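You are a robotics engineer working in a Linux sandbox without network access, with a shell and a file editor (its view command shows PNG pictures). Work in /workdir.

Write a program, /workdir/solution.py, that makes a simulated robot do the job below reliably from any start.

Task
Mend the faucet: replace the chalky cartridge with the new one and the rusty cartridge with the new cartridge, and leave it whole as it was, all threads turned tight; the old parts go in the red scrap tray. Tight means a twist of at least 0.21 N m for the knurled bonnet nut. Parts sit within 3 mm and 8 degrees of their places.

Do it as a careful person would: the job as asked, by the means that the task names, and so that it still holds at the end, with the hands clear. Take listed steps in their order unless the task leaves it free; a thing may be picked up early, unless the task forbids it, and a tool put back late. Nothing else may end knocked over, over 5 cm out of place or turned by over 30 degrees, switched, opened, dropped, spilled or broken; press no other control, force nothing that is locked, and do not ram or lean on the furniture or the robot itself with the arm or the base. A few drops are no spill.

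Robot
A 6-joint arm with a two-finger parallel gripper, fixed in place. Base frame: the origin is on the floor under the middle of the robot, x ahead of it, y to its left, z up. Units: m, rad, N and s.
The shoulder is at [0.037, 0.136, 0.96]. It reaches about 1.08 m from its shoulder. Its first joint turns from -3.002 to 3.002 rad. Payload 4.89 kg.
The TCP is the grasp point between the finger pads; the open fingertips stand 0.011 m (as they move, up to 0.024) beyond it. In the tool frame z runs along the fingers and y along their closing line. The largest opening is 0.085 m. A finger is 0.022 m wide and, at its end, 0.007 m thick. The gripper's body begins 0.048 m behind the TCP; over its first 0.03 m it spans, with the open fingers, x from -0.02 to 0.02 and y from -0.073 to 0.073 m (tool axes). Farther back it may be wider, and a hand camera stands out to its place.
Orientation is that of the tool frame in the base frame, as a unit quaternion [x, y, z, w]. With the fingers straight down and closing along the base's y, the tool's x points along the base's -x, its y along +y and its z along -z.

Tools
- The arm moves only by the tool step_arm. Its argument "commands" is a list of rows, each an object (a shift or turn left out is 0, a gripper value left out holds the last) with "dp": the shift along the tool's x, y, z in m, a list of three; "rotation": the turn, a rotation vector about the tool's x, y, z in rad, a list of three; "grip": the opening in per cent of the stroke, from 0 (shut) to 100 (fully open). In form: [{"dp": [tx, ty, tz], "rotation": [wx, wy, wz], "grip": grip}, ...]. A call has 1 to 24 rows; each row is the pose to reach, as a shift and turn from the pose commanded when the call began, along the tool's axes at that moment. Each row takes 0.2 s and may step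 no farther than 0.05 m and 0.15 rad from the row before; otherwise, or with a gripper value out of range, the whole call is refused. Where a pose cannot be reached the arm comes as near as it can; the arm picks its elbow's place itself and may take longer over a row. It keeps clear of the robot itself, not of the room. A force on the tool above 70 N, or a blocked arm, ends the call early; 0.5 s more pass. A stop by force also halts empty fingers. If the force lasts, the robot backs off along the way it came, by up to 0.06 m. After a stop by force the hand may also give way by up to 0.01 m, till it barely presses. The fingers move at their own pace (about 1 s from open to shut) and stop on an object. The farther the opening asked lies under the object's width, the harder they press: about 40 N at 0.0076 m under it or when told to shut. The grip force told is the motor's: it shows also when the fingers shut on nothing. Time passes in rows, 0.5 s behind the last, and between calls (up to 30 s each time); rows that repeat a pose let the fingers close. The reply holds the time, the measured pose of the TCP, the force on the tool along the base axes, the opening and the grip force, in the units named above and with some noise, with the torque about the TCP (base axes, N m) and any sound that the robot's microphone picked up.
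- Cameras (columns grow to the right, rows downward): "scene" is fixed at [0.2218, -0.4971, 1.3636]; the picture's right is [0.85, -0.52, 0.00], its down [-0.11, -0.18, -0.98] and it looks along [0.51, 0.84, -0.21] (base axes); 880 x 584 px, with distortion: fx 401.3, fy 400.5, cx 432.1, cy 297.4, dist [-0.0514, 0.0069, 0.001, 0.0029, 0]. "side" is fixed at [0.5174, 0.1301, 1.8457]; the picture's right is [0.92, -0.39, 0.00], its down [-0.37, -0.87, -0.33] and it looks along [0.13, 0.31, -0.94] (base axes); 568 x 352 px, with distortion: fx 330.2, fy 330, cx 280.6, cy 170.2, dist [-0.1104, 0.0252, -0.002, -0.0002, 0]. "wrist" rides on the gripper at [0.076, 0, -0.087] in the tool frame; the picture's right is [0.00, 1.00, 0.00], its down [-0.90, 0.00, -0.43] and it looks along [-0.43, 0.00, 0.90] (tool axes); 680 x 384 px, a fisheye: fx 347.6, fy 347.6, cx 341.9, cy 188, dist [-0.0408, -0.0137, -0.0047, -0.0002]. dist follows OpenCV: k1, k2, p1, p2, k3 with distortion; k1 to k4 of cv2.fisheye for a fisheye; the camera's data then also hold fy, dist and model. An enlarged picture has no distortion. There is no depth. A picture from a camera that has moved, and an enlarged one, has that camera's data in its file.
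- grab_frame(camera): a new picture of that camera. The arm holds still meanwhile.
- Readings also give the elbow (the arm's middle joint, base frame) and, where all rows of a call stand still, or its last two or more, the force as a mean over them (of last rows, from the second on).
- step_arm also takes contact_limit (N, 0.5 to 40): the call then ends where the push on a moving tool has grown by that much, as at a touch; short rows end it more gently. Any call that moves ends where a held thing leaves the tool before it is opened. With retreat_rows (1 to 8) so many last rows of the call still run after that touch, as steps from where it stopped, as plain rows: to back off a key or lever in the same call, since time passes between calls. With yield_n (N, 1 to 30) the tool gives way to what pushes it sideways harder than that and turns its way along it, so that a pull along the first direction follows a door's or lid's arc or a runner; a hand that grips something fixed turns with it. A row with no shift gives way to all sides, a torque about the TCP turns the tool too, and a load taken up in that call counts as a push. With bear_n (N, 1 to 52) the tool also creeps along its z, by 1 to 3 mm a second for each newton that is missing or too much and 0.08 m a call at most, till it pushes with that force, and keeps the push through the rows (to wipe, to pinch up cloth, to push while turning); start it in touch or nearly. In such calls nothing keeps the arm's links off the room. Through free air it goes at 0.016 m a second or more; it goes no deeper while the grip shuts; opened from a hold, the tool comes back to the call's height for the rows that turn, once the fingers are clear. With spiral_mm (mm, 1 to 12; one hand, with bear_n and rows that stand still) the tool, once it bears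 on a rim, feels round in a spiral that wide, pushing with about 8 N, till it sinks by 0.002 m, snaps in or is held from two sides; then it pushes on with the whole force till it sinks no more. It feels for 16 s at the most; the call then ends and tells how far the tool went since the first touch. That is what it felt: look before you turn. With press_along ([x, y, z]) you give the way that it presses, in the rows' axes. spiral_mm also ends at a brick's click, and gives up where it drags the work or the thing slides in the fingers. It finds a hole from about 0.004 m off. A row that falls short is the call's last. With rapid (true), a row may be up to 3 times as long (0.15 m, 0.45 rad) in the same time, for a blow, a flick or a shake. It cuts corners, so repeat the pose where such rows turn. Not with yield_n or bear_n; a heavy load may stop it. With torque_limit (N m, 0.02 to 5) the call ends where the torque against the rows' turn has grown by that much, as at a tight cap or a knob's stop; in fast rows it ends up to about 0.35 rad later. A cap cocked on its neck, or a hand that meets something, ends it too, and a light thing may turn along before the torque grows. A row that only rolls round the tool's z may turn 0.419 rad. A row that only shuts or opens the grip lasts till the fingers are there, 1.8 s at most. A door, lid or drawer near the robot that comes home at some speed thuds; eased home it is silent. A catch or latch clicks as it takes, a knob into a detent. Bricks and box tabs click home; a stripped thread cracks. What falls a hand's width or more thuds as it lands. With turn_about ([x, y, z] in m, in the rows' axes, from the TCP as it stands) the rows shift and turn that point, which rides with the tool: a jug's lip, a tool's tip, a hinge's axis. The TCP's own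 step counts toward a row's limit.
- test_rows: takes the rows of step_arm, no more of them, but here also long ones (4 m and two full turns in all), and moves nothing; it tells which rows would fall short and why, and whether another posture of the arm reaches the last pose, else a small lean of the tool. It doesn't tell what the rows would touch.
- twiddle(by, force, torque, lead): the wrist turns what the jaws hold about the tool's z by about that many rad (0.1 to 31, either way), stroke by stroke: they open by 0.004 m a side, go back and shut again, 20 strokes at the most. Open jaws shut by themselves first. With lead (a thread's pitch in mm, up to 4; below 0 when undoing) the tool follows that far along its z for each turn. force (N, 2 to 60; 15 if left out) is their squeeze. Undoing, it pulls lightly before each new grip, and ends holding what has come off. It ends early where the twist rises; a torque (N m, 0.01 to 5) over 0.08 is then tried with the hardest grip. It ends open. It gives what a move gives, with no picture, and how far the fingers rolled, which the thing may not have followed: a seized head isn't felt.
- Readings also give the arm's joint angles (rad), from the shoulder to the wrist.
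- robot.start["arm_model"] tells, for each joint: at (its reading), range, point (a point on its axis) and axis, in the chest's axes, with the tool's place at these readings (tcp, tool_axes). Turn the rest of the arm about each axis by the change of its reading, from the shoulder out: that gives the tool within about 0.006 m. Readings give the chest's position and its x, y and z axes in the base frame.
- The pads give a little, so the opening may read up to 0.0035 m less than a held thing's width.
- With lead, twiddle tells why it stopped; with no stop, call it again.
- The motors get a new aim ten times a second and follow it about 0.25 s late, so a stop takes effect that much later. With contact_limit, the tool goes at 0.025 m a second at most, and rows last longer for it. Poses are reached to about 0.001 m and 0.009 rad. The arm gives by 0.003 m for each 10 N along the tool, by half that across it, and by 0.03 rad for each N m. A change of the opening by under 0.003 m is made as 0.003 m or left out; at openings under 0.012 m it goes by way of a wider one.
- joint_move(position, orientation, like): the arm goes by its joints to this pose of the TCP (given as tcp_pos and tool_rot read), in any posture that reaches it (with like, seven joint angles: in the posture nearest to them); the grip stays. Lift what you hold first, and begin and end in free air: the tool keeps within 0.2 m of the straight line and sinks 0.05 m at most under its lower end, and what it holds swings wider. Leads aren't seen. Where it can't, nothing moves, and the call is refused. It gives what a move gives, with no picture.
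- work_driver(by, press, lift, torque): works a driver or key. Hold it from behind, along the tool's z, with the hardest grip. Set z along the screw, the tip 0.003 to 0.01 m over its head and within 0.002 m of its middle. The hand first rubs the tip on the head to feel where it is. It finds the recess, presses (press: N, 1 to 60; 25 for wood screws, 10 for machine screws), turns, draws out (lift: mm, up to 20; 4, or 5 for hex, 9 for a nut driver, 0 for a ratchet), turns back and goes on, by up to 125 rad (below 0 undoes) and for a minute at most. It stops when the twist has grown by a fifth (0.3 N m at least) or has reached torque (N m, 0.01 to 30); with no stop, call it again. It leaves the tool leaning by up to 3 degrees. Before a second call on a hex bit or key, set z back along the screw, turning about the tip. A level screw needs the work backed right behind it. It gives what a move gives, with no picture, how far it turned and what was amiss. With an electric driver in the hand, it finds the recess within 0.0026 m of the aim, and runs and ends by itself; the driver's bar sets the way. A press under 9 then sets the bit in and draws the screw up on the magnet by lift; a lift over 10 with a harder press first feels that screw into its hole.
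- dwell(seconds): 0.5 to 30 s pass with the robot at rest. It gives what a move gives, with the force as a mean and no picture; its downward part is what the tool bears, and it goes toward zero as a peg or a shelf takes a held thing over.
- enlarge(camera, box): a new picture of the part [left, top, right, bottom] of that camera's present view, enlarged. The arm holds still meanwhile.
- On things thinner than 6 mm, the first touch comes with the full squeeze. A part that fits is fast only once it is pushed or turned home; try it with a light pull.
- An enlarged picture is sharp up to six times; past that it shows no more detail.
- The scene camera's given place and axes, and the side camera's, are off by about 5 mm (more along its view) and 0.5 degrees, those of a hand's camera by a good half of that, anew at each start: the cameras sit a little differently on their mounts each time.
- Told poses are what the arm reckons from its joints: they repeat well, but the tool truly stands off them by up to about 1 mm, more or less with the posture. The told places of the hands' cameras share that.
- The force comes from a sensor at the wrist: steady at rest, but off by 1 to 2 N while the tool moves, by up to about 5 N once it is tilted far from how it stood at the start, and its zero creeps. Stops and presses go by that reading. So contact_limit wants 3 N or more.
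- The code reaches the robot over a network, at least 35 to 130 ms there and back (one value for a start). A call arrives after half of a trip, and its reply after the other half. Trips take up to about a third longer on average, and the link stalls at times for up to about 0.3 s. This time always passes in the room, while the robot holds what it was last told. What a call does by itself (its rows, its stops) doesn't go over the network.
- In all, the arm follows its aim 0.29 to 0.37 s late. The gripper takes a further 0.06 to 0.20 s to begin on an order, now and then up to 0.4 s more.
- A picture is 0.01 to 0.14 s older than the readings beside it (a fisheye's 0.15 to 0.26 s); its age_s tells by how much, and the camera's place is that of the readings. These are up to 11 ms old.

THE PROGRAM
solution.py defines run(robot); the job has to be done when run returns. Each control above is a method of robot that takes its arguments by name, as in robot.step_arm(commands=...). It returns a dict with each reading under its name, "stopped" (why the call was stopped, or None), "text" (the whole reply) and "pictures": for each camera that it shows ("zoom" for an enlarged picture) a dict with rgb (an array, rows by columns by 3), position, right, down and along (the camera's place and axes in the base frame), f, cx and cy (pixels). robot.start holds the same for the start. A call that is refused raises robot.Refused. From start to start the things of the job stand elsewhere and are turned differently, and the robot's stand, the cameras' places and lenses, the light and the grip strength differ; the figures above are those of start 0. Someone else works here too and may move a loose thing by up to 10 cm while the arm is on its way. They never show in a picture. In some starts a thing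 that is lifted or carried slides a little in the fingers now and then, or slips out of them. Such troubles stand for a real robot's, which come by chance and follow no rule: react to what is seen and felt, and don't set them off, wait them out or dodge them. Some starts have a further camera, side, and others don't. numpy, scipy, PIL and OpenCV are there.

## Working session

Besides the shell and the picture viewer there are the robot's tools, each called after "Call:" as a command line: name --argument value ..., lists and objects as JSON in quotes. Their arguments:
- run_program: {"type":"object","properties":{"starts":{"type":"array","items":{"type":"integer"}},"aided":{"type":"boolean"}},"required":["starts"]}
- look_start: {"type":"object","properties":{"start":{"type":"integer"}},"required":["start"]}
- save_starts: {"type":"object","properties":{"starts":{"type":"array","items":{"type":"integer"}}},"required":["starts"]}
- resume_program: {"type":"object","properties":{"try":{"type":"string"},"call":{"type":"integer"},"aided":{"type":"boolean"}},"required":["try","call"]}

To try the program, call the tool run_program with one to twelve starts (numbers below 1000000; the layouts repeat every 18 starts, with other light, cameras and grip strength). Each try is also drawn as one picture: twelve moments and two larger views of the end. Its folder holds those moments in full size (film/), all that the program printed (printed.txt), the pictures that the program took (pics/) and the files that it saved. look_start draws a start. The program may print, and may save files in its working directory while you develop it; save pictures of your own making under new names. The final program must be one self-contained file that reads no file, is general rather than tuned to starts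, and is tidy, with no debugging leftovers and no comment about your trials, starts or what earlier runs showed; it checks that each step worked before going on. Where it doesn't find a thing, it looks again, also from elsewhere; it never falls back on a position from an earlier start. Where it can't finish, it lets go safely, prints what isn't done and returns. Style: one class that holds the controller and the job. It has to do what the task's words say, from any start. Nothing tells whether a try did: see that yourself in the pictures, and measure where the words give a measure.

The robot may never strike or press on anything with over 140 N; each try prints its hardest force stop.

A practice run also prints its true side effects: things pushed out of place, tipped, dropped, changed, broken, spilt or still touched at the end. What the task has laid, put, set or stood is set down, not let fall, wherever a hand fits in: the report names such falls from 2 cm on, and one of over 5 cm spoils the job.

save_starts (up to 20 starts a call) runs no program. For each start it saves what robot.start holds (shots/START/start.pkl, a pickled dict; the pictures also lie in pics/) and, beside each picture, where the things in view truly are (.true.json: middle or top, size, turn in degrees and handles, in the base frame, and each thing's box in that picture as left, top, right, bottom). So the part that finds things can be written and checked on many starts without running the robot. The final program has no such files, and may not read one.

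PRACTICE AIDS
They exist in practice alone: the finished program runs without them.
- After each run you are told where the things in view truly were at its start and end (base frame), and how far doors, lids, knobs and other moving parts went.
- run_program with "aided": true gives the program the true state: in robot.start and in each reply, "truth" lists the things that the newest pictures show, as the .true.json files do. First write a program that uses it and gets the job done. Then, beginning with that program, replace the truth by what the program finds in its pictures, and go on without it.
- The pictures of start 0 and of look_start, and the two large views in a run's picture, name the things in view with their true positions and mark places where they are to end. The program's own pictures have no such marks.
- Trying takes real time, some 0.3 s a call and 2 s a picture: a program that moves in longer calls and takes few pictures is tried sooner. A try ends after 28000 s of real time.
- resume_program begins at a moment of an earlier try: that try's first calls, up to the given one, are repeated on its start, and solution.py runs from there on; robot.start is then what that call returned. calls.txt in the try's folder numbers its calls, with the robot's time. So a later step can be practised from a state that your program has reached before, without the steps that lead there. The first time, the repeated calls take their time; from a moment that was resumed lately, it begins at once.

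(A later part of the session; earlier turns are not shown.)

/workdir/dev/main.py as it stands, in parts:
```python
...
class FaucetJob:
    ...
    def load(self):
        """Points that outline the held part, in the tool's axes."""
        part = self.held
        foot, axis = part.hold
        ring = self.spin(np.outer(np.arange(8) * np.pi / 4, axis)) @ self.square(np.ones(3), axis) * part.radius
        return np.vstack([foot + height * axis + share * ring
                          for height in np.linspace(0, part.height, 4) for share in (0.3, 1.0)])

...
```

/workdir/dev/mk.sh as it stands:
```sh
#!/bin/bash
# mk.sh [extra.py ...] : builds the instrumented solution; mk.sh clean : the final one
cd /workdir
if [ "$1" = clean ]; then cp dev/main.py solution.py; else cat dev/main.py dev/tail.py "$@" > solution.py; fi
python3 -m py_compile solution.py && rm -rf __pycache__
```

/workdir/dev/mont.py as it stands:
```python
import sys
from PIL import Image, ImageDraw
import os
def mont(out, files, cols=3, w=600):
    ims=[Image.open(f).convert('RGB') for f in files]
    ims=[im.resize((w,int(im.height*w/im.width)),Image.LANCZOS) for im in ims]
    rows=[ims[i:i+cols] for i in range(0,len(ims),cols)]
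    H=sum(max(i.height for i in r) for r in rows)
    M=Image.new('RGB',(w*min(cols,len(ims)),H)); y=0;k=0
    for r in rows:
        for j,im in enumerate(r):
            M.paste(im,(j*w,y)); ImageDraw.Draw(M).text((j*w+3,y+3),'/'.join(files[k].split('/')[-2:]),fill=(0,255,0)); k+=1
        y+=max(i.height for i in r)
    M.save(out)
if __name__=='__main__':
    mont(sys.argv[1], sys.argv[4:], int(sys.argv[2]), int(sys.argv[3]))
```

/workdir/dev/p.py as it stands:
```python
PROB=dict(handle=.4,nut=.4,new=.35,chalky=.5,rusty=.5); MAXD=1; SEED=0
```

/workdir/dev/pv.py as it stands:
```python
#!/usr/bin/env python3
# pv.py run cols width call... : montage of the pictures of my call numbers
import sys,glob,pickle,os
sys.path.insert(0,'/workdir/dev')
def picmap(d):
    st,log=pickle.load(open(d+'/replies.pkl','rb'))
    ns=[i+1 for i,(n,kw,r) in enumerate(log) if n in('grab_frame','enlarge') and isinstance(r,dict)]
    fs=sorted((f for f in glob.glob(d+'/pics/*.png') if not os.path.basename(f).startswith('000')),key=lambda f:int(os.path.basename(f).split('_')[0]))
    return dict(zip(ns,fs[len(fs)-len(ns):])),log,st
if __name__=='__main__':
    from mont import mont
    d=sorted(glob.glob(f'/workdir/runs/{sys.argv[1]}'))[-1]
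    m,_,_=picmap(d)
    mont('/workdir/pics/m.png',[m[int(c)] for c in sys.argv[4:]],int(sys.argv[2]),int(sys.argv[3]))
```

Call:
run_program --starts '[308,331,334,338]'

```text
start 308: the program ran to its end; ended at 98 s after 75 calls; force stops 0; side effects: none; picture: runs/027_start308/film.png
truly, at the start (base frame, m): demonstration faucet middle [0.334, 0.672, 0.849], turned -42.0 degrees; new cartridge middle [0.055, 0.888, 0.772], turned -21.0 degrees; new cartridge middle [0.153, 0.913, 0.804], turned 80.0 degrees; hot handle middle [0.258, 0.741, 0.86], turned -42.0 degrees; cold handle middle [0.409, 0.604, 0.86], turned -42.0 degrees; scrap top [0.529, 0.464, 0.764], turned -48.0 degrees; red scrap tray middle [0.529, 0.464, 0.772], turned -48.0 degrees; grey tailpiece middle [0.813, 0.474, 0.82], turned 135.0 degrees; grey union nut middle [0.813, 0.474, 0.801], turned -45.0 degrees
truly, at the end (base frame, m): demonstration faucet middle [0.334, 0.672, 0.849], turned -42.0 degrees; new cartridge middle [0.055, 0.888, 0.772], turned -21.0 degrees; new cartridge middle [0.153, 0.913, 0.804], turned 80.0 degrees; hot handle middle [0.258, 0.741, 0.86], turned -42.0 degrees; cold handle middle [0.409, 0.604, 0.86], turned -42.0 degrees; scrap top [0.529, 0.464, 0.764], turned -48.0 degrees; plywood cartridge holder middle [0.175, 0.916, 0.772], turned -42.0 degrees; outlet tailpiece middle [0.434, 0.897, 0.791], turned -159.0 degrees; outlet union nut middle [0.428, 0.914, 0.791], turned 21.0 degrees; clear check valve middle [0.406, 0.971, 0.791], turned 21.0 degrees; inlet union nut middle [0.384, 1.028, 0.791], turned -159.0 degrees; inlet tailpiece middle [0.377, 1.045, 0.791], turned 21.0 degrees; red scrap tray middle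 [0.529, 0.464, 0.772], turned -48.0 degrees; blue parts tray middle [0.629, 0.665, 0.77], turned -43.0 degrees
truly, parts that move: desk sign back leaf turns from -20 (shut) to 0 (open) degrees: 0 at the start, 0 to 0 on the way, 0 at the end
[33] faucet [array([0.2589, 0.7414, 0.8245]), array([0.4099, 0.6042, 0.8251])] [ 1.   1.3  8.6 -8.7  3.3 -2.8]
[75] the faucet has been moved
[75] again [array([0.2589, 0.7413, 0.8245]), array([0.4099, 0.6043, 0.8251])] [ 1.2  1.7  8.7 -7.1  2.2 -1.4]

start 331: the program ran to its end; ended at 91 s after 59 calls; force stops 0; side effects: none; picture: runs/027_start331/film.png
truly, at the start (base frame, m): demonstration faucet middle [0.335, 0.614, 0.849], turned -46.0 degrees; new cartridge middle [0.106, 0.93, 0.772], turned 13.0 degrees; new cartridge middle [0.101, 0.756, 0.772], turned 134.0 degrees; hot handle middle [0.265, 0.688, 0.86], turned -46.0 degrees; cold handle middle [0.405, 0.54, 0.86], turned -46.0 degrees; scrap top [0.538, 0.377, 0.764], turned -29.0 degrees; red scrap tray middle [0.538, 0.377, 0.772], turned -29.0 degrees
truly, at the end (base frame, m): demonstration faucet middle [0.335, 0.614, 0.849], turned -46.0 degrees; new cartridge middle [0.106, 0.93, 0.772], turned 13.0 degrees; new cartridge middle [0.101, 0.756, 0.772], turned 134.0 degrees; hot handle middle [0.265, 0.688, 0.86], turned -46.0 degrees; cold handle middle [0.405, 0.54, 0.86], turned -46.0 degrees; scrap top [0.538, 0.377, 0.764], turned -29.0 degrees; plywood cartridge holder middle [0.173, 0.82, 0.772], turned -52.0 degrees; outlet tailpiece middle [0.434, 0.826, 0.791], turned -159.0 degrees; outlet union nut middle [0.428, 0.843, 0.791], turned 21.0 degrees; clear check valve middle [0.406, 0.9, 0.791],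 turned 21.0 degrees; inlet union nut middle [0.384, 0.957, 0.791], turned -159.0 degrees; inlet tailpiece middle [0.377, 0.975, 0.791], turned 21.0 degrees; blue parts tray middle [0.629, 0.594, 0.77], turned -43.0 degrees
truly, parts that move: desk sign back leaf turns from -20 (shut) to 0 (open) degrees: 0 at the start, 0 to 0 on the way, 0 at the end
[25] faucet [array([0.2646, 0.6876, 0.8242]), array([0.4055, 0.5401, 0.8243])] [-1.7  2.1 -3.6 -7.2 -7.5  0.6]
[59] the faucet has been moved
[59] again [array([0.2646, 0.6875, 0.8242]), array([0.4055, 0.5402, 0.8243])] [ -2.4   2.   -3.3  -7.5  -2.6 -12.5]

start 334: the program ran to its end; ended at 91 s after 59 calls; force stops 0; side effects: none; picture: runs/027_start334/film.png
truly, at the start (base frame, m): demonstration faucet middle [0.423, 0.596, 0.849], turned -41.0 degrees; new cartridge middle [0.187, 0.919, 0.772], turned 42.0 degrees; new cartridge middle [0.205, 0.777, 0.792], turned -35.0 degrees; hot handle middle [0.347, 0.663, 0.86], turned -41.0 degrees; cold handle middle [0.5, 0.529, 0.86], turned -41.0 degrees; scrap top [0.663, 0.396, 0.764], turned -17.0 degrees
truly, at the end (base frame, m): demonstration faucet middle [0.423, 0.596, 0.849], turned -41.0 degrees; new cartridge middle [0.187, 0.919, 0.772], turned 42.0 degrees; new cartridge middle [0.205, 0.777, 0.792], turned -35.0 degrees; hot handle middle [0.347, 0.663, 0.86], turned -41.0 degrees; cold handle middle [0.5, 0.529, 0.86], turned -41.0 degrees; scrap top [0.663, 0.396, 0.764], turned -17.0 degrees; plywood cartridge holder middle [0.245, 0.814, 0.772], turned -48.0 degrees; outlet tailpiece middle [0.505, 0.826, 0.791], turned -159.0 degrees; outlet union nut middle [0.499, 0.843, 0.791], turned 21.0 degrees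; clear check valve middle [0.477, 0.9, 0.791], turned 21.0 degrees; inlet union nut middle [0.455, 0.957, 0.791], turned -159.0 degrees; inlet tailpiece middle [0.448, 0.975, 0.791], turned 21.0 degrees; blue parts tray middle [0.7, 0.594, 0.77], turned -43.0 degrees
truly, parts that move: desk sign back leaf turns from -20 (shut) to 0 (open) degrees: 0 at the start, 0 to 0 on the way, 0 at the end
[25] faucet [array([0.3458, 0.6632, 0.825 ]), array([0.4993, 0.5288, 0.8252])] [-3.2 -2.5 -3.3 -7.4  8.1 -3.1]
[59] the faucet has been moved
[59] again [array([0.3459, 0.6633, 0.825 ]), array([0.4993, 0.5288, 0.8252])] [-2.3 -2.6 -2.5 -6.   4.7 -4.9]

start 338: the program ran to its end; ended at 86 s after 59 calls; force stops 0; side effects: none; picture: runs/027_start338/film.png
truly, at the start (base frame, m): demonstration faucet middle [0.74, -0.202, 0.849], turned -93.0 degrees; new cartridge middle [0.679, 0.09, 0.804], turned -156.0 degrees; new cartridge middle [0.741, 0.06, 0.804], turned 125.0 degrees; hot handle middle [0.746, -0.101, 0.86], turned -93.0 degrees; cold handle middle [0.735, -0.304, 0.86], turned -93.0 degrees; scrap top [0.731, -0.493, 0.764], turned -85.0 degrees; plywood cartridge holder middle [0.698, 0.065, 0.772], turned -114.0 degrees
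truly, at the end (base frame, m): demonstration faucet middle [0.74, -0.202, 0.849], turned -93.0 degrees; new cartridge middle [0.679, 0.09, 0.804], turned -156.0 degrees; new cartridge middle [0.741, 0.06, 0.804], turned 125.0 degrees; hot handle middle [0.746, -0.101, 0.86], turned -93.0 degrees; cold handle middle [0.735, -0.304, 0.86], turned -93.0 degrees; scrap top [0.731, -0.493, 0.764], turned -85.0 degrees; plywood cartridge holder middle [0.698, 0.065, 0.772], turned -114.0 degrees; outlet tailpiece middle [0.941, -0.123, 0.791], turned 156.0 degrees; outlet union nut middle [0.949, -0.107, 0.791], turned -24.0 degrees; clear check valve middle [0.974, -0.051, 0.791], turned -24.0 degrees; inlet union nut middle [0.998, 0.005, 0.791], turned 156.0 degrees; inlet tailpiece middle [1.006, 0.022, 0.791], turned -24.0 degrees; blue parts tray middle [0.915, -0.425, 0.77], turned -88.0 degrees
truly, parts that move: desk sign back leaf turns from -20 (shut) to 0 (open) degrees: 0 at the start, 0 to 0 on the way, 0 at the end
[25] faucet [array([ 0.7455, -0.1006,  0.8244]), array([ 0.7343, -0.3045,  0.824 ])] [ 2.9 -2.5  1.7 -2.1  1.2 -6.3]
[59] the faucet has been moved
[59] again [array([ 0.7454, -0.1006,  0.8244]), array([ 0.7346, -0.3042,  0.824 ])] [ 3.3 -2.3  2.  -0.7 -2.2  4.9]
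```

```bash
cd /workdir/dev; python3 - <<'E'
import pickle,glob,numpy as np,re
res={}
for d in sorted(glob.glob('../runs/0[12][0-9]_start*')):
    k=int(d.split('start')[1])%18
    if k in res: continue
    try: st,log=pickle.load(open(d+'/replies.pkl','rb'))
    except Exception: continue
    hot=None
    for n,kw,r in log:
        if not isinstance(r,dict): continue
        for t in r.get('truth',[]):
            if t['name']=='hot handle' and hot is None: hot=np.array(t['centre'])
            if 'chalky' in t['name'] and hot is not None and k not in res: res[k]=round(float(np.linalg.norm(np.array(t['centre'])[:2]-hot[:2])),3)
        if k in res: break
print(sorted(res.items()))
E
./mk.sh dev/inj.py dev/p.py; cp main.py main_v6.py
```

```text
[(0, 0.001), (1, 0.0), (2, 0.0), (3, 0.0), (4, 0.0), (5, 0.001), (6, 0.0), (7, 0.0), (8, 0.001), (9, 0.0), (10, 0.0), (11, 0.0), (12, 0.0), (13, 0.0), (14, 0.0), (15, 0.001), (16, 0.0), (17, 0.0)]
```

Call:
run_program --starts '[1,6,400,403,405,407,410,411,413,416]' --aided true

```text
start 1: the program ran to its end; ended at 3374 s after 1700 calls; force stops 0; side effects: fc nut hot on the floor; picture: runs/028_start1/film.png
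truly, at the start (base frame, m): demonstration faucet middle [0.645, 0.348, 0.849], turned -47.0 degrees; new cartridge middle [0.394, 0.665, 0.772], turned 48.0 degrees; new cartridge middle [0.449, 0.571, 0.804], turned -147.0 degrees; hot handle middle [0.575, 0.422, 0.86], turned -47.0 degrees; cold handle middle [0.715, 0.274, 0.86], turned -47.0 degrees; scrap top [0.865, 0.172, 0.764], turned -52.0 degrees; plywood cartridge holder middle [0.492, 0.585, 0.772], turned -41.0 degrees
truly, at the end (base frame, m): demonstration faucet middle [0.645, 0.348, 0.849], turned -47.0 degrees; new cartridge middle [0.394, 0.665, 0.772], turned 48.0 degrees; new cartridge middle [0.575, 0.422, 0.856], turned 164.0 degrees; knurled bonnet nut middle [0.584, 0.624, 0.017], turned -166.0 degrees; hot handle middle [0.679, 0.512, 0.795], turned -50.0 degrees; cold handle middle [0.715, 0.274, 0.86], turned -47.0 degrees; chalky cartridge middle [0.841, 0.184, 0.796], turned -77.0 degrees; scrap top [0.865, 0.172, 0.764], turned -52.0 degrees; plywood cartridge holder middle [0.492, 0.585, 0.772], turned -41.0 degrees; clear check valve middle [0.724, 0.653, 0.791], turned 21.0 degrees; inlet union nut middle [0.702, 0.71, 0.791], turned -159.0 degrees; inlet tailpiece middle [0.695, 0.727, 0.791], turned 21.0 degrees; outlet union nut middle [0.746, 0.596, 0.791], turned 21.0 degrees; outlet tailpiece middle [0.752, 0.579, 0.791], turned -159.0 degrees
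truly, parts that move: desk sign back leaf turns from -20 (shut) to 0 (open) degrees: 0 at the start, 0 to 0 on the way, 0 at the end; kit box left lid wing turns from 90 (shut) to 0 (open) degrees: 0 at the start, 0 to 0 on the way, 0 at the end
[214] INJECTED drop hot nut [0.576 0.422 0.93 ]
[439] put on and tighten the hot nut: cannot find the hot nut
[1701] call limit

start 6: the program ran to its end; ended at 1618 s after 806 calls; force stops 0; side effects: spare tail was pushed out of place; spare nut was pushed out of place; parts tray was pushed out of place; picture: runs/028_start6/film.png
truly, at the start (base frame, m): demonstration faucet middle [0.349, 0.678, 0.849], turned -43.0 degrees; new cartridge middle [0.206, 0.949, 0.772], turned -33.0 degrees; new cartridge middle [0.176, 0.809, 0.804], turned -114.0 degrees; hot handle middle [0.274, 0.747, 0.86], turned -43.0 degrees; cold handle middle [0.424, 0.609, 0.86], turned -43.0 degrees; scrap top [0.547, 0.438, 0.764], turned -57.0 degrees; red scrap tray middle [0.547, 0.438, 0.772], turned -57.0 degrees; grey tailpiece middle [0.813, 0.474, 0.82], turned 135.0 degrees
truly, at the end (base frame, m): demonstration faucet middle [0.348, 0.678, 0.849], turned -43.0 degrees; new cartridge middle [0.424, 0.609, 0.856], turned -121.0 degrees; new cartridge middle [0.273, 0.747, 0.856], turned -99.0 degrees; hot handle middle [0.273, 0.747, 0.86], turned -44.0 degrees; cold handle middle [0.423, 0.608, 0.86], turned -42.0 degrees; chalky cartridge middle [0.557, 0.403, 0.796], turned -73.0 degrees; rusty cartridge middle [0.526, 0.45, 0.796], turned -57.0 degrees; scrap top [0.548, 0.438, 0.764], turned -57.0 degrees; red scrap tray middle [0.548, 0.438, 0.772], turned -57.0 degrees; blue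 parts tray middle [0.824, 0.359, 0.77], turned -55.0 degrees
truly, parts that move: desk sign back leaf turns from -20 (shut) to 0 (open) degrees: 0 at the start, 0 to 0 on the way, 0 at the end; kit box left back ear turns from 90 (shut) to 0 (open) degrees: -0 at the start, -0 to -0 on the way, -0 at the end; kit box left lid wing turns from 90 (shut) to 0 (open) degrees: 0 at the start, 0 to 0 on the way, 0 at the end; kit box left side turns from 90 (shut) to 0 (open) degrees: -0 at the start, -0 to -0 on the way, -0 at the end; kit box left front ear turns from 90 (shut) to 0 (open) degrees: -0 at the start, -0 to -0 on the way, -0 at the end; white ball valve handle turns from 90 (shut) to 0 (open) degrees: 0 at the start, 0 to 0 on the way, 0 at the end
[86] INJECTED drop hot handle [0.342 0.768 0.947]
[179] INJECTED drop hot nut [0.317 0.79  0.92 ]
[416] INJECTED drop cold handle [0.485 0.774 0.87 ]
[570] INJECTED drop new cartridge [0.311 0.809 0.892]
[570] fit the new cold cartridge: the arm was stopped (the held thing left the tool)
[743] put on the cold handle: no ground under the cold handle where it was expected
[806] The faucet is mended.

start 400: the program ran to its end; ended at 1682 s after 833 calls; force stops 0; side effects: none; picture: runs/028_start400/film.png
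truly, at the start (base frame, m): demonstration faucet middle [0.293, 0.613, 0.849], turned -46.0 degrees; new cartridge middle [0.039, 0.841, 0.804], turned -18.0 degrees; new cartridge middle [0.03, 0.764, 0.772], turned -55.0 degrees; hot handle middle [0.222, 0.687, 0.86], turned -46.0 degrees; cold handle middle [0.363, 0.54, 0.86], turned -46.0 degrees; scrap top [0.456, 0.385, 0.764], turned -25.0 degrees
truly, at the end (base frame, m): demonstration faucet middle [0.293, 0.613, 0.849], turned -46.0 degrees; new cartridge middle [0.223, 0.687, 0.856], turned 61.0 degrees; new cartridge middle [0.363, 0.539, 0.856], turned -100.0 degrees; hot handle middle [0.223, 0.687, 0.86], turned -46.0 degrees; cold handle middle [0.363, 0.539, 0.86], turned -46.0 degrees; chalky cartridge middle [0.433, 0.381, 0.776], turned -53.0 degrees; rusty cartridge middle [0.485, 0.354, 0.796], turned -62.0 degrees; scrap top [0.456, 0.385, 0.764], turned -25.0 degrees
truly, parts that move: desk sign back leaf turns from -20 (shut) to 0 (open) degrees: 0 at the start, 0 to 0 on the way, 0 at the end; white ball valve handle turns from 90 (shut) to 0 (open) degrees: 0 at the start, 0 to 0 on the way, 0 at the end
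[166] INJECTED drop chalky cartridge [0.384 0.687 0.89 ]
[236] fit the new hot cartridge: the new cartridge does not go on
[244] INJECTED drop new cartridge [0.405 0.581 0.936]
[293] fit the new hot cartridge: the new cartridge slipped out
[665] put on and tighten the cold nut: the cold nut slipped out
[833] The faucet is mended.

start 403: the program ran to its end; ended at 2480 s after 1700 calls; force stops 0; side effects: fc new cold on the floor; picture: runs/028_start403/film.png
truly, at the start (base frame, m): demonstration faucet middle [0.335, 0.614, 0.849], turned -46.0 degrees; new cartridge middle [0.106, 0.93, 0.772], turned 13.0 degrees; new cartridge middle [0.101, 0.756, 0.772], turned 134.0 degrees; hot handle middle [0.265, 0.688, 0.86], turned -46.0 degrees; cold handle middle [0.405, 0.54, 0.86], turned -46.0 degrees; scrap top [0.538, 0.377, 0.764], turned -29.0 degrees; plywood cartridge holder middle [0.173, 0.82, 0.772], turned -52.0 degrees
truly, at the end (base frame, m): demonstration faucet middle [0.335, 0.614, 0.849], turned -46.0 degrees; new cartridge middle [0.106, 0.93, 0.772], turned 13.0 degrees; new cartridge middle [-0.116, 0.598, 0.012], turned -91.0 degrees; knurled bonnet nut middle [0.272, 0.75, 0.828], turned -117.0 degrees; hot handle middle [0.303, 0.855, 0.795], turned -46.0 degrees; cold handle middle [0.405, 0.54, 0.86], turned -46.0 degrees; chalky cartridge middle [0.512, 0.374, 0.796], turned -76.0 degrees; scrap top [0.538, 0.377, 0.764], turned -29.0 degrees; plywood cartridge holder middle [0.173, 0.82, 0.772], turned -52.0 degrees; outlet tailpiece middle [0.434, 0.826, 0.791], turned -159.0 degrees; outlet union nut middle [0.428, 0.843, 0.791], turned 21.0 degrees; clear check valve middle [0.406, 0.9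, 0.791], turned 21.0 degrees; inlet union nut middle [0.384, 0.957, 0.791], turned -159.0 degrees; inlet tailpiece middle [0.377, 0.975, 0.791], turned 21.0 degrees
truly, parts that move: desk sign back leaf turns from -20 (shut) to 0 (open) degrees: 0 at the start, 0 to 0 on the way, 0 at the end; kit box left side turns from 90 (shut) to 0 (open) degrees: -0 at the start, -0 to -0 on the way, -0 at the end; kit box lid flap turns from 90 (shut) to 0 (open) degrees: -0 at the start, -0 to -0 on the way, -0 at the end; kit box left front ear turns from 90 (shut) to 0 (open) degrees: -0 at the start, -0 to -0 on the way, -0 at the end; white ball valve handle turns from 90 (shut) to 0 (open) degrees: 0 at the start, 0 to 0 on the way, 0 at the end; kit box lid turns from 90 (shut) to 0 (open) degrees: -0 at the start, -0 to -0 on the way, -0 at the end
[143] INJECTED drop hot nut [0.279 0.757 0.897]
[208] INJECTED drop new cartridge [0.131 0.741 0.885]
[374] fit the new hot cartridge: cannot find the new cartridge
[1701] call limit

start 405: the program ran to its end; ended at 1425 s after 749 calls; force stops 0; side effects: none; picture: runs/028_start405/film.png
truly, at the start (base frame, m): demonstration faucet middle [0.339, 0.659, 0.849], turned -54.0 degrees; new cartridge middle [0.2, 0.877, 0.804], turned -27.0 degrees; new cartridge middle [0.065, 0.939, 0.772], turned -109.0 degrees; hot handle middle [0.278, 0.741, 0.86], turned -54.0 degrees; cold handle middle [0.4, 0.577, 0.86], turned -54.0 degrees; scrap top [0.541, 0.464, 0.764], turned -70.0 degrees; red scrap tray middle [0.541, 0.464, 0.772], turned -70.0 degrees
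truly, at the end (base frame, m): demonstration faucet middle [0.339, 0.659, 0.849], turned -53.0 degrees; new cartridge middle [0.278, 0.741, 0.856], turned -57.0 degrees; new cartridge middle [0.4, 0.578, 0.856], turned -96.0 degrees; hot handle middle [0.278, 0.741, 0.86], turned -53.0 degrees; cold handle middle [0.4, 0.578, 0.86], turned -50.0 degrees; chalky cartridge middle [0.543, 0.432, 0.776], turned -155.0 degrees; rusty cartridge middle [0.512, 0.486, 0.796], turned -81.0 degrees; scrap top [0.543, 0.459, 0.764], turned -70.0 degrees
truly, parts that move: kit box lid flap turns from 90 (shut) to 0 (open) degrees: -0 at the start, -0 to -0 on the way, -0 at the end; desk sign back leaf turns from -20 (shut) to 0 (open) degrees: 0 at the start, 0 to 0 on the way, 0 at the end; white ball valve handle turns from 90 (shut) to 0 (open) degrees: 0 at the start, 0 to 0 on the way, 0 at the end
[182] INJECTED drop chalky cartridge [0.5   0.604 0.89 ]
[474] INJECTED drop cold nut [0.45  0.603 0.924]
[506] INJECTED drop rusty cartridge [0.415 0.566 0.925]
[749] The faucet is mended.

start 407: the program ran to its end; ended at 920 s after 511 calls; force stops 0; side effects: none; picture: runs/028_start407/film.png
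truly, at the start (base frame, m): demonstration faucet middle [0.332, 0.592, 0.849], turned -37.0 degrees; new cartridge middle [0.119, 0.856, 0.804], turned 75.0 degrees; new cartridge middle [0.221, 0.8, 0.804], turned -10.0 degrees; hot handle middle [0.25, 0.652, 0.86], turned -37.0 degrees; cold handle middle [0.414, 0.531, 0.86], turned -37.0 degrees; scrap top [0.556, 0.393, 0.764], turned -23.0 degrees; red scrap tray middle [0.556, 0.393, 0.772], turned -23.0 degrees; blue parts tray middle [0.629, 0.594, 0.77], turned -43.0 degrees
truly, at the end (base frame, m): demonstration faucet middle [0.332, 0.592, 0.849], turned -37.0 degrees; new cartridge middle [0.119, 0.857, 0.804], turned 75.0 degrees; new cartridge middle [0.26, 0.781, 0.772], turned -125.0 degrees; knurled bonnet nut middle [0.204, 0.624, 0.828], turned -104.0 degrees; hot handle middle [0.283, 0.809, 0.782], turned -119.0 degrees; cold handle middle [0.414, 0.531, 0.86], turned -37.0 degrees; chalky cartridge middle [0.525, 0.391, 0.776], turned -53.0 degrees; scrap top [0.556, 0.393, 0.764], turned -23.0 degrees; outlet tailpiece middle [0.434, 0.826, 0.791], turned -159.0 degrees; outlet union nut middle [0.428, 0.843, 0.791], turned 21.0 degrees; clear check valve middle [0.406, 0.9, 0.791], turned 21.0 degrees; plywood cartridge holder middle [0.165, 0.847, 0.772], turned -53.0 degrees; inlet union nut middle [0.384, 0.957, 0.791], turned -159.0 degrees; inlet tailpiece middle [0.377, 0.975, 0.791], turned 21.0 degrees; faucet leaflet middle [0.533, 1.065, 0.893], turned -47.0 degrees; red desk sign middle [0.654, 0.825, 0.807], turned -61.0 degrees
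truly, parts that move: desk sign back leaf turns from -20 (shut) to 0 (open) degrees: 0 at the start, 0 to 0 on the way, 0 at the end; kit box left back ear turns from 90 (shut) to 0 (open) degrees: -0 at the start, -0 to -0 on the way, -0 at the end; kit box left side turns from 90 (shut) to 0 (open) degrees: -0 at the start, -0 to -0 on the way, -0 at the end; kit box left lid wing turns from 90 (shut) to 0 (open) degrees: 0 at the start, 0 to 0 on the way, 0 at the end; kit box left front ear turns from 90 (shut) to 0 (open) degrees: -0 at the start, -0 to -0 on the way, -0 at the end
[78] INJECTED drop hot handle [0.429 0.72  0.869]
[178] INJECTED drop chalky cartridge [0.444 0.63  0.894]
[233] INJECTED drop new cartridge [0.226 0.784 0.891]
[259] fit the new hot cartridge: no way to grasp the new cartridge
[511] Not done: fit the new hot cartridge; put on and tighten the hot nut; put on the hot handle; take off the cold handle; take off the cold nut; put the rusty cartridge in the scrap tray; fit the new cold cartridge; put on and tighten the cold nut; put on the cold handle; make sure that the chalky cartridge is in the tray; make sure that the rusty cartridge is in the tray

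start 410: the program ran to its end; ended at 1832 s after 891 calls; force stops 0; side effects: none; picture: runs/028_start410/film.png
truly, at the start (base frame, m): demonstration faucet middle [0.74, -0.202, 0.849], turned -93.0 degrees; new cartridge middle [0.679, 0.09, 0.804], turned -156.0 degrees; new cartridge middle [0.741, 0.06, 0.804], turned 125.0 degrees; hot handle middle [0.746, -0.101, 0.86], turned -93.0 degrees; cold handle middle [0.735, -0.304, 0.86], turned -93.0 degrees; scrap top [0.731, -0.493, 0.764], turned -85.0 degrees
truly, at the end (base frame, m): demonstration faucet middle [0.74, -0.202, 0.849], turned -93.0 degrees; new cartridge middle [0.746, -0.1, 0.856], turned -162.0 degrees; new cartridge middle [0.734, -0.304, 0.856], turned 94.0 degrees; hot handle middle [0.745, -0.1, 0.86], turned -94.0 degrees; cold handle middle [0.734, -0.304, 0.86], turned -92.0 degrees; chalky cartridge middle [0.721, -0.47, 0.796], turned -136.0 degrees; rusty cartridge middle [0.694, -0.515, 0.776], turned 163.0 degrees; scrap top [0.732, -0.493, 0.764], turned -85.0 degrees
truly, parts that move: desk sign back leaf turns from -20 (shut) to 0 (open) degrees: 0 at the start, 0 to 0 on the way, 0 at the end; white ball valve handle turns from 90 (shut) to 0 (open) degrees: 0 at the start, 0 to 0 on the way, 0 at the end
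[156] INJECTED drop chalky cartridge [ 0.814 -0.159  0.905]
[218] INJECTED drop new cartridge [ 0.738 -0.062  0.926]
[382] INJECTED drop hot handle [ 0.875 -0.004  0.871]
[404] put on the hot handle: the fingers met something
[526] INJECTED drop cold handle [ 0.752 -0.294  0.961]
[635] INJECTED drop rusty cartridge [ 0.728 -0.5    0.901]
[662] put the rusty cartridge in the scrap tray: the fingers met something
[891] The faucet is mended.

start 411: the program ran to its end; ended at 536 s after 331 calls; force stops 0; side effects: none; picture: runs/028_start411/film.png
truly, at the start (base frame, m): demonstration faucet middle [0.384, 0.676, 0.849], turned -49.0 degrees; new cartridge middle [0.177, 0.908, 0.804], turned 47.0 degrees; new cartridge middle [0.127, 0.905, 0.804], turned 135.0 degrees; hot handle middle [0.317, 0.753, 0.86], turned -49.0 degrees; cold handle middle [0.45, 0.598, 0.86], turned -49.0 degrees; scrap top [0.563, 0.44, 0.764], turned -36.0 degrees
truly, at the end (base frame, m): demonstration faucet middle [0.383, 0.675, 0.849], turned -49.0 degrees; new cartridge middle [0.177, 0.908, 0.804], turned 47.0 degrees; new cartridge middle [0.127, 0.905, 0.804], turned 135.0 degrees; knurled bonnet nut middle [0.316, 0.752, 0.853], turned -49.0 degrees; hot handle middle [0.527, 0.884, 0.782], turned -45.0 degrees; cold handle middle [0.45, 0.598, 0.86], turned -49.0 degrees; chalky cartridge middle [0.316, 0.752, 0.856], turned -49.0 degrees; scrap top [0.563, 0.44, 0.764], turned -36.0 degrees; outlet tailpiece middle [0.434, 0.897, 0.791], turned -159.0 degrees; blue parts tray middle [0.629, 0.665, 0.77], turned -43.0 degrees; outlet union nut middle [0.428, 0.914, 0.791], turned 21.0 degrees; red desk sign middle [0.654, 0.895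, 0.807], turned -61.0 degrees; clear check valve middle [0.406, 0.971, 0.791], turned 21.0 degrees; desk sign back leaf middle [0.672, 0.905, 0.807], turned to 0.0 degrees (shut -20.0, open 0.0); red scrap tray middle [0.563, 0.44, 0.772], turned -36.0 degrees; wooden dowel middle [0.742, 0.707, 0.764], turned -39.0 degrees
truly, parts that move: desk sign back leaf turns from -20 (shut) to 0 (open) degrees: 0 at the start, 0 to 0 on the way, 0 at the end
[81] INJECTED drop hot handle [0.425 0.78  0.906]
[98] take off the hot handle: no way to grasp the hot handle
[331] Not done: take off the hot handle; take off the hot nut; put the chalky cartridge in the scrap tray; fit the new hot cartridge; put on and tighten the hot nut; put on the hot handle; take off the cold handle; take off the cold nut; put the rusty cartridge in the scrap tray; fit the new cold cartridge; put on and tighten the cold nut; put on the cold handle; make sure that the chalky cartridge is in the tray; make sure that the rusty cartridge is in the tray

start 413: the program ran to its end; ended at 1762 s after 867 calls; force stops 0; side effects: none; picture: runs/028_start413/film.png
truly, at the start (base frame, m): demonstration faucet middle [0.438, 0.61, 0.849], turned -45.0 degrees; new cartridge middle [0.285, 0.861, 0.772], turned 93.0 degrees; new cartridge middle [0.19, 0.79, 0.804], turned 62.0 degrees; hot handle middle [0.367, 0.682, 0.86], turned -45.0 degrees; cold handle middle [0.51, 0.537, 0.86], turned -45.0 degrees; scrap top [0.639, 0.403, 0.764], turned -39.0 degrees
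truly, at the end (base frame, m): demonstration faucet middle [0.439, 0.609, 0.849], turned -45.0 degrees; new cartridge middle [0.511, 0.537, 0.856], turned 81.0 degrees; new cartridge middle [0.367, 0.681, 0.856], turned -96.0 degrees; hot handle middle [0.366, 0.681, 0.86], turned -45.0 degrees; cold handle middle [0.511, 0.537, 0.86], turned -45.0 degrees; chalky cartridge middle [0.61, 0.405, 0.776], turned -155.0 degrees; rusty cartridge middle [0.663, 0.357, 0.796], turned -58.0 degrees; scrap top [0.639, 0.403, 0.764], turned -39.0 degrees
truly, parts that move: desk sign back leaf turns from -20 (shut) to 0 (open) degrees: 0 at the start, 0 to 0 on the way, 0 at the end; kit box left back ear turns from 90 (shut) to 0 (open) degrees: -0 at the start, -0 to -0 on the way, -0 at the end; kit box left side turns from 90 (shut) to 0 (open) degrees: -0 at the start, -0 to -0 on the way, -0 at the end; kit box left front ear turns from 90 (shut) to 0 (open) degrees: -0 at the start, -0 to -0 on the way, -0 at the end; white ball valve handle turns from 90 (shut) to 0 (open) degrees: 0 at the start, 0 to 0 on the way, 0 at the end
[76] INJECTED drop hot handle [0.375 0.849 0.869]
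[150] INJECTED drop hot nut [0.318 0.665 0.915]
[183] INJECTED drop chalky cartridge [0.495 0.694 0.897]
[242] INJECTED drop new cartridge [0.273 0.747 0.891]
[472] INJECTED drop cold handle [0.535 0.601 0.946]
[589] INJECTED drop rusty cartridge [0.662 0.407 0.891]
[706] INJECTED drop cold nut [0.568 0.553 0.887]
[867] The faucet is mended.

start 416: the program ran to its end; ended at 1559 s after 774 calls; force stops 0; side effects: none; picture: runs/028_start416/film.png
truly, at the start (base frame, m): demonstration faucet middle [0.334, 0.672, 0.849], turned -42.0 degrees; new cartridge middle [0.055, 0.888, 0.772], turned -21.0 degrees; new cartridge middle [0.153, 0.913, 0.804], turned 80.0 degrees; hot handle middle [0.258, 0.741, 0.86], turned -42.0 degrees; cold handle middle [0.409, 0.604, 0.86], turned -42.0 degrees; scrap top [0.529, 0.464, 0.764], turned -48.0 degrees; red scrap tray middle [0.529, 0.464, 0.772], turned -48.0 degrees
truly, at the end (base frame, m): demonstration faucet middle [0.334, 0.672, 0.849], turned -42.0 degrees; new cartridge middle [0.409, 0.603, 0.856], turned -55.0 degrees; new cartridge middle [0.258, 0.741, 0.856], turned 63.0 degrees; hot handle middle [0.258, 0.741, 0.86], turned -43.0 degrees; cold handle middle [0.409, 0.603, 0.86], turned -42.0 degrees; chalky cartridge middle [0.519, 0.461, 0.796], turned -72.0 degrees; rusty cartridge middle [0.542, 0.412, 0.796], turned -51.0 degrees; scrap top [0.529, 0.464, 0.764], turned -48.0 degrees
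truly, parts that move: desk sign back leaf turns from -20 (shut) to 0 (open) degrees: 0 at the start, 0 to 0 on the way, 0 at the end; kit box left lid wing turns from 90 (shut) to 0 (open) degrees: 0 at the start, 0 to 0 on the way, 0 at the end; kit box left back ear turns from 90 (shut) to 0 (open) degrees: -0 at the start, -0 to -0 on the way, -0 at the end; kit box left side turns from 90 (shut) to 0 (open) degrees: -0 at the start, -0 to -0 on the way, -0 at the end; kit box left front ear turns from 90 (shut) to 0 (open) degrees: -0 at the start, -0 to -0 on the way, -0 at the end
[142] INJECTED drop hot nut [0.222 0.705 0.913]
[202] INJECTED drop new cartridge [0.153 0.911 0.874]
[429] INJECTED drop cold handle [0.448 0.69  0.918]
[508] INJECTED drop cold nut [0.423 0.612 0.928]
[774] The faucet is mended.
```

```bash
cd /workdir/dev; grep -n "TRUTH.*tray\|PRINT" ../runs/028_start6/log.txt | cut -c1-150; n=$(grep -n "PRINT.*no ground" ../runs/028_start6/log.txt | head -1 | cut -d: -f1); sed -n "$((n-22)),$((n+16))p" ../runs/028_start6/log.txt | grep -v "^fit" | cut -c1-220
```

```text
289:PRINT INJECTED drop hot handle [0.342 0.768 0.947]
290:PRINT Trouble while trying to take off the hot handle: the hot handle slipped out
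467:PRINT INJECTED drop hot nut [0.317 0.79  0.92 ]
468:PRINT Trouble while trying to take off the hot nut: the hot nut slipped out
924:PRINT INJECTED drop cold handle [0.485 0.774 0.87 ]
925:PRINT Trouble while trying to take off the cold handle: the cold handle slipped out
1241:PRINT INJECTED drop new cartridge [0.311 0.809 0.892]
1242:PRINT Trouble while trying to fit the new cold cartridge: the arm was stopped (the held thing left the tool)
1474:TRUTH blue parts tray [0.63, 0.67, 0.77] yaw -39.0 tilt 0
1476:TRUTH blue parts tray [0.629, 0.67, 0.774] yaw -39.0 tilt 3
1481:TRUTH blue parts tray [0.82, 0.358, 0.813] yaw -54.0 tilt 4
1484:TRUTH blue parts tray [0.82, 0.359, 0.771] yaw -55.0 tilt 0
1513:TRUTH blue parts tray [0.826, 0.361, 0.77] yaw -57.0 tilt 0
1518:TRUTH blue parts tray [0.824, 0.359, 0.77] yaw -55.0 tilt 0
1521:PRINT Trouble while trying to put on the cold handle: no ground under the cold handle where it was expected
1634:PRINT The faucet is mended.
  [734] t1462 10r  p[0.6632, 0.3748, 0.8302] q6 -0.237 F[0.0, -0.2, 0.6] Tz0.04 w0.0853  
  [735] enlarge [240, 99, 440, 299]
plan_grasp: cold handle [0.6986 0.4017 0.7893] z[ 0.5805  0.4214 -0.6967] y[-0.5875  0.8092 -0.    ] w0.0435 useful True cost 0.33
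plan_grasp: cold handle [0.6986 0.4017 0.7893] z[ 0.5805  0.4214 -0.6967] y[-0.5875  0.8092 -0.    ] w0.0435 useful True cost 0.33
fetch cold handle [0.7467 0.4365 0.7823] [-0.8092 -0.5875  0.0025]
pick cold handle [0.7467 0.4365 0.7823] [-0.8092 -0.5875  0.0025]
  [736] t1465 2r g70 p[0.6633, 0.3748, 0.8302] q6 -0.237 F[0.2, -0.4, 0.7] Tz0.06 w0.0601  
  [737] t1467 5r  p[0.6812, 0.3888, 0.8104] q6 -0.234 F[0.4, -0.3, 0.9] Tz0.06 w0.0601  
  [738] t1469 7r {'contact_limit': 6} p[0.6989, 0.4018, 0.7902] q6 -0.225 F[-0.7, -1.0, 3.2] Tz-0.01 w0.0605  
  [739] t1470 3r  p[0.6986, 0.4017, 0.7898] q6 -0.225 F[-1.0, -0.8, 2.9] Tz0.02 w0.0605  
TRUTH blue parts tray [0.826, 0.361, 0.77] yaw -57.0 tilt 0
  [740] t1472 2r g0 p[0.6987, 0.402, 0.7892] q6 -0.225 F[-0.4, -0.5, 1.3] Tz0.03 w0.0437  
  [741] t1473 3r {'contact_limit': 40} p[0.6989, 0.4019, 0.7972] q6 -0.225 F[0.2, -0.1, 0.0] Tz0.02 w0.0437  
plan_grasp: cold handle [0.7492 0.3735 0.8174] z[-0.0001 -0.     -1.    ] y[-0.2979  0.9546  0.    ] w0.0435 useful True cost 0.00
plan_placing: [0.7492 0.3735 0.7596] [0. 0. 1.] z[ 0.0726 -0.6926 -0.7177] x[ 0.0748 -0.7138  0.6964]
TRUTH blue parts tray [0.824, 0.359, 0.77] yaw -55.0 tilt 0
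  [742] t1480 21r  p[0.7481, 0.3806, 0.8586] q6 -1.005 F[1.4, 0.4, -3.1] Tz-0.2 w0.0437  
  [743] t1483 18r {'contact_limit': 4} p[0.7491, 0.3802, 0.84] q6 -1.007 F[1.3, 0.4, -1.1] Tz-0.15 w0.0437 stopped in row 12: the force on the tool changed by as much as was asked; the commanded pose now lies on the r 
PRINT Trouble while trying to put on the cold handle: no ground under the cold handle where it was expected
  [744] t1485 3r {'contact_limit': 12} p[0.7492, 0.38, 0.8479] q6 -1.007 F[1.3, 0.5, -3.1] Tz-0.2 w0.0437  
TRUTH cold handle [0.479, 0.679, 0.918] yaw -159.0 tilt 19
  [745] t1490 24r  p[0.4754, 0.6782, 0.9438] q6 -0.518 F[1.6, -0.5, -2.1] Tz-0.1 w0.0437  
TRUTH cold handle [0.192, 0.774, 1.048] yaw -172.0 tilt 32
  [746] t1495 20r  p[0.1916, 0.7666, 1.0719] q6 -0.157 F[1.4, -0.3, -2.0] Tz-0.04 w0.0437  
  [747] grab_frame 
TRUTH cold handle [0.426, 0.617, 1.049] yaw 168.0 tilt 32
  [748] t1500 20r  p[0.4229, 0.6105, 1.0739] q6 -0.182 F[1.1, 0.1, -1.4] Tz-0.03 w0.0437  
  [749] grab_frame 
plan_grasp: cold handle [0.4852 0.6215 0.8774] z[-0.0001 -0.0001 -1.    ] y[-0.7353  0.6777  0.    ] w0.0435 useful True cost 0.00
plan_placing: [0.4852 0.6215 0.8196] [0. 0. 1.] z[-0.6963  0.007  -0.7177] x[-0.7176  0.0072  0.6964]
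TRUTH cold handle [0.485, 0.622, 0.895] yaw 110.0 tilt 1
  [750] t1506 13r  p[0.4927, 0.6215, 0.9195] q6 0.499 F[-0.7, -1.1, -1.8] Tz-0.09 w0.0437  
  [751] t1511 19r {'contact_limit': 4} p[0.4926, 0.6221, 0.883] q6 0.499 F[-0.5, -0.6, -2.2] Tz-0.05 w0.0437  
  [752] t1513 23r {'contact_limit': 3.5} p[0.4923, 0.622, 0.88] q6 0.499 F[-0.6, -0.7, -1.2] Tz-0.07 w0.0437 stopped in row 8: the force on the tool changed by as much as was asked; the commanded pose now lies on the ro 
  [753] t1515 2r g70 p[0.4923, 0.622, 0.8801] q6 0.499 F[-0.5, -0.7, -1.7] Tz-0.05 w0.0605  
```

```bash
cd /workdir/dev; sed -n "1462,1490p" ../runs/028_start6/log.txt | grep -v "^fit" | cut -c1-200; grep -n "cold handle" ../runs/028_start6/log.txt | grep TRUTH | sed -n 1,12p | cut -c1-100; python3 - <<'E'
from pv import picmap
import mont
m,_,_=picmap('/workdir/runs/028_start6')
ks=[k for k in m if 700<k<736]; print(ks)
mont.mont('/workdir/pics/m.png',[m[k] for k in ks[-6:]],3,450)
E
```

```text
  [715] enlarge [226, 35, 456, 265]
plan_grasp: cold handle [0.5304 0.7131 0.7935] z[-0.0001 -0.0001 -1.    ] y[-0.7716  0.6361  0.    ] w0.043 useful False cost 2.00
plan_grasp: cold handle [0.5304 0.7131 0.7935] z[-0.0001 -0.0001 -1.    ] y[-0.7716  0.6361  0.    ] w0.043 useful False cost 2.00
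fetch cold handle [0.5394 0.7239 0.7837] [-0.6361 -0.7716 -0.0058]
pick cold handle [0.5394 0.7239 0.7837] [-0.6361 -0.7716 -0.0058]
  [716] t1420 2r g69 p[0.5309, 0.7131, 0.8539] q6 -0.052 F[0.2, 0.2, 0.0] Tz0.02 w0.0592  
  [717] t1422 5r  p[0.5308, 0.713, 0.8233] q6 -0.052 F[0.5, -0.6, 0.1] Tz0.02 w0.0592  
  [718] t1424 6r {'contact_limit': 6} p[0.5309, 0.7131, 0.7934] q6 -0.052 F[0.6, -0.5, -0.3] Tz0.02 w0.0592  
TRUTH blue parts tray [0.63, 0.67, 0.77] yaw -39.0 tilt 0
  [719] t1430 2r g0 p[0.5311, 0.713, 0.7938] q6 -0.049 F[0.6, -0.8, -0.5] Tz-0.01 w0.0456  
TRUTH blue parts tray [0.629, 0.67, 0.774] yaw -39.0 tilt 3
  [720] t1431 3r {'contact_limit': 40} p[0.5304, 0.7136, 0.8017] q6 -0.049 F[0.9, 0.0, -0.9] Tz0.03 w0.0456  
plan_grasp: cold handle [0.6978 0.3997 0.7879] z[ 0.5846  0.4157 -0.6967] y[-0.5795  0.815   0.    ] w0.0435 useful True cost 0.33
plan_placing: [0.7461 0.4341 0.7811] [-0.815  -0.5795  0.    ] z[-0.0053 -0.0038 -1.    ] x[-0.8149 -0.5795  0.0066]
TRUTH cold handle [0.717, 0.416, 0.82] yaw 126.0 tilt 90
TRUTH blue parts tray [0.82, 0.358, 0.813] yaw -54.0 tilt 4
  [721] t1439 24r  p[0.7352, 0.4263, 0.8318] q6 -0.223 F[0.5, 0.6, 0.2] Tz0.09 w0.046  
  [722] t1440 2r  p[0.735, 0.4265, 0.8318] q6 -0.223 F[0.3, 0.5, 0.2] Tz0.06 w0.046  
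TRUTH blue parts tray [0.82, 0.359, 0.771] yaw -55.0 tilt 0
  [723] t1444 19r {'contact_limit': 4} p[0.7356, 0.4266, 0.7954] q6 -0.222 F[-0.3, -0.4, -0.2] Tz-0.04 w0.0456  
  [724] t1446 23r {'contact_limit': 3.5} p[0.7357, 0.4261, 0.7942] q6 -0.222 F[0.6, -0.3, 0.2] Tz-0.04 w0.0456 stopped in row 7: the force on the tool changed by as much as was asked; the commanded po
  [725] t1447 1r  p[0.7356, 0.426, 0.7942] q6 -0.222 F[1.2, -0.3, -0.4] Tz0.08 w0.0456  
  [726] t1448 1r  p[0.7351, 0.4266, 0.7941] q6 -0.22 F[0.0, -1.7, 2.6] Tz-0.08 w0.0456  
  [727] t1449 1r  p[0.7349, 0.4267, 0.7942] q6 -0.222 F[1.0, -0.4, -0.2] Tz0.03 w0.0456  
  [728] t1451 1r  p[0.7351, 0.4266, 0.7941] q6 -0.22 F[0.8, 0.1, 3.3] Tz0.07 w0.0456  
919:TRUTH cold handle [0.499, 0.709, 0.783] yaw 139.0 tilt 90
921:TRUTH cold handle [0.516, 0.698, 0.782] yaw 140.0 tilt 90
1480:TRUTH cold handle [0.717, 0.416, 0.82] yaw 126.0 tilt 90
1523:TRUTH cold handle [0.479, 0.679, 0.918] yaw -159.0 tilt 19
1525:TRUTH cold handle [0.192, 0.774, 1.048] yaw -172.0 tilt 32
1528:TRUTH cold handle [0.426, 0.617, 1.049] yaw 168.0 tilt 32
1533:TRUTH cold handle [0.485, 0.622, 0.895] yaw 110.0 tilt 1
1560:TRUTH cold handle [0.424, 0.609, 0.939] yaw -42.0 tilt 0
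[712, 715, 735]
```

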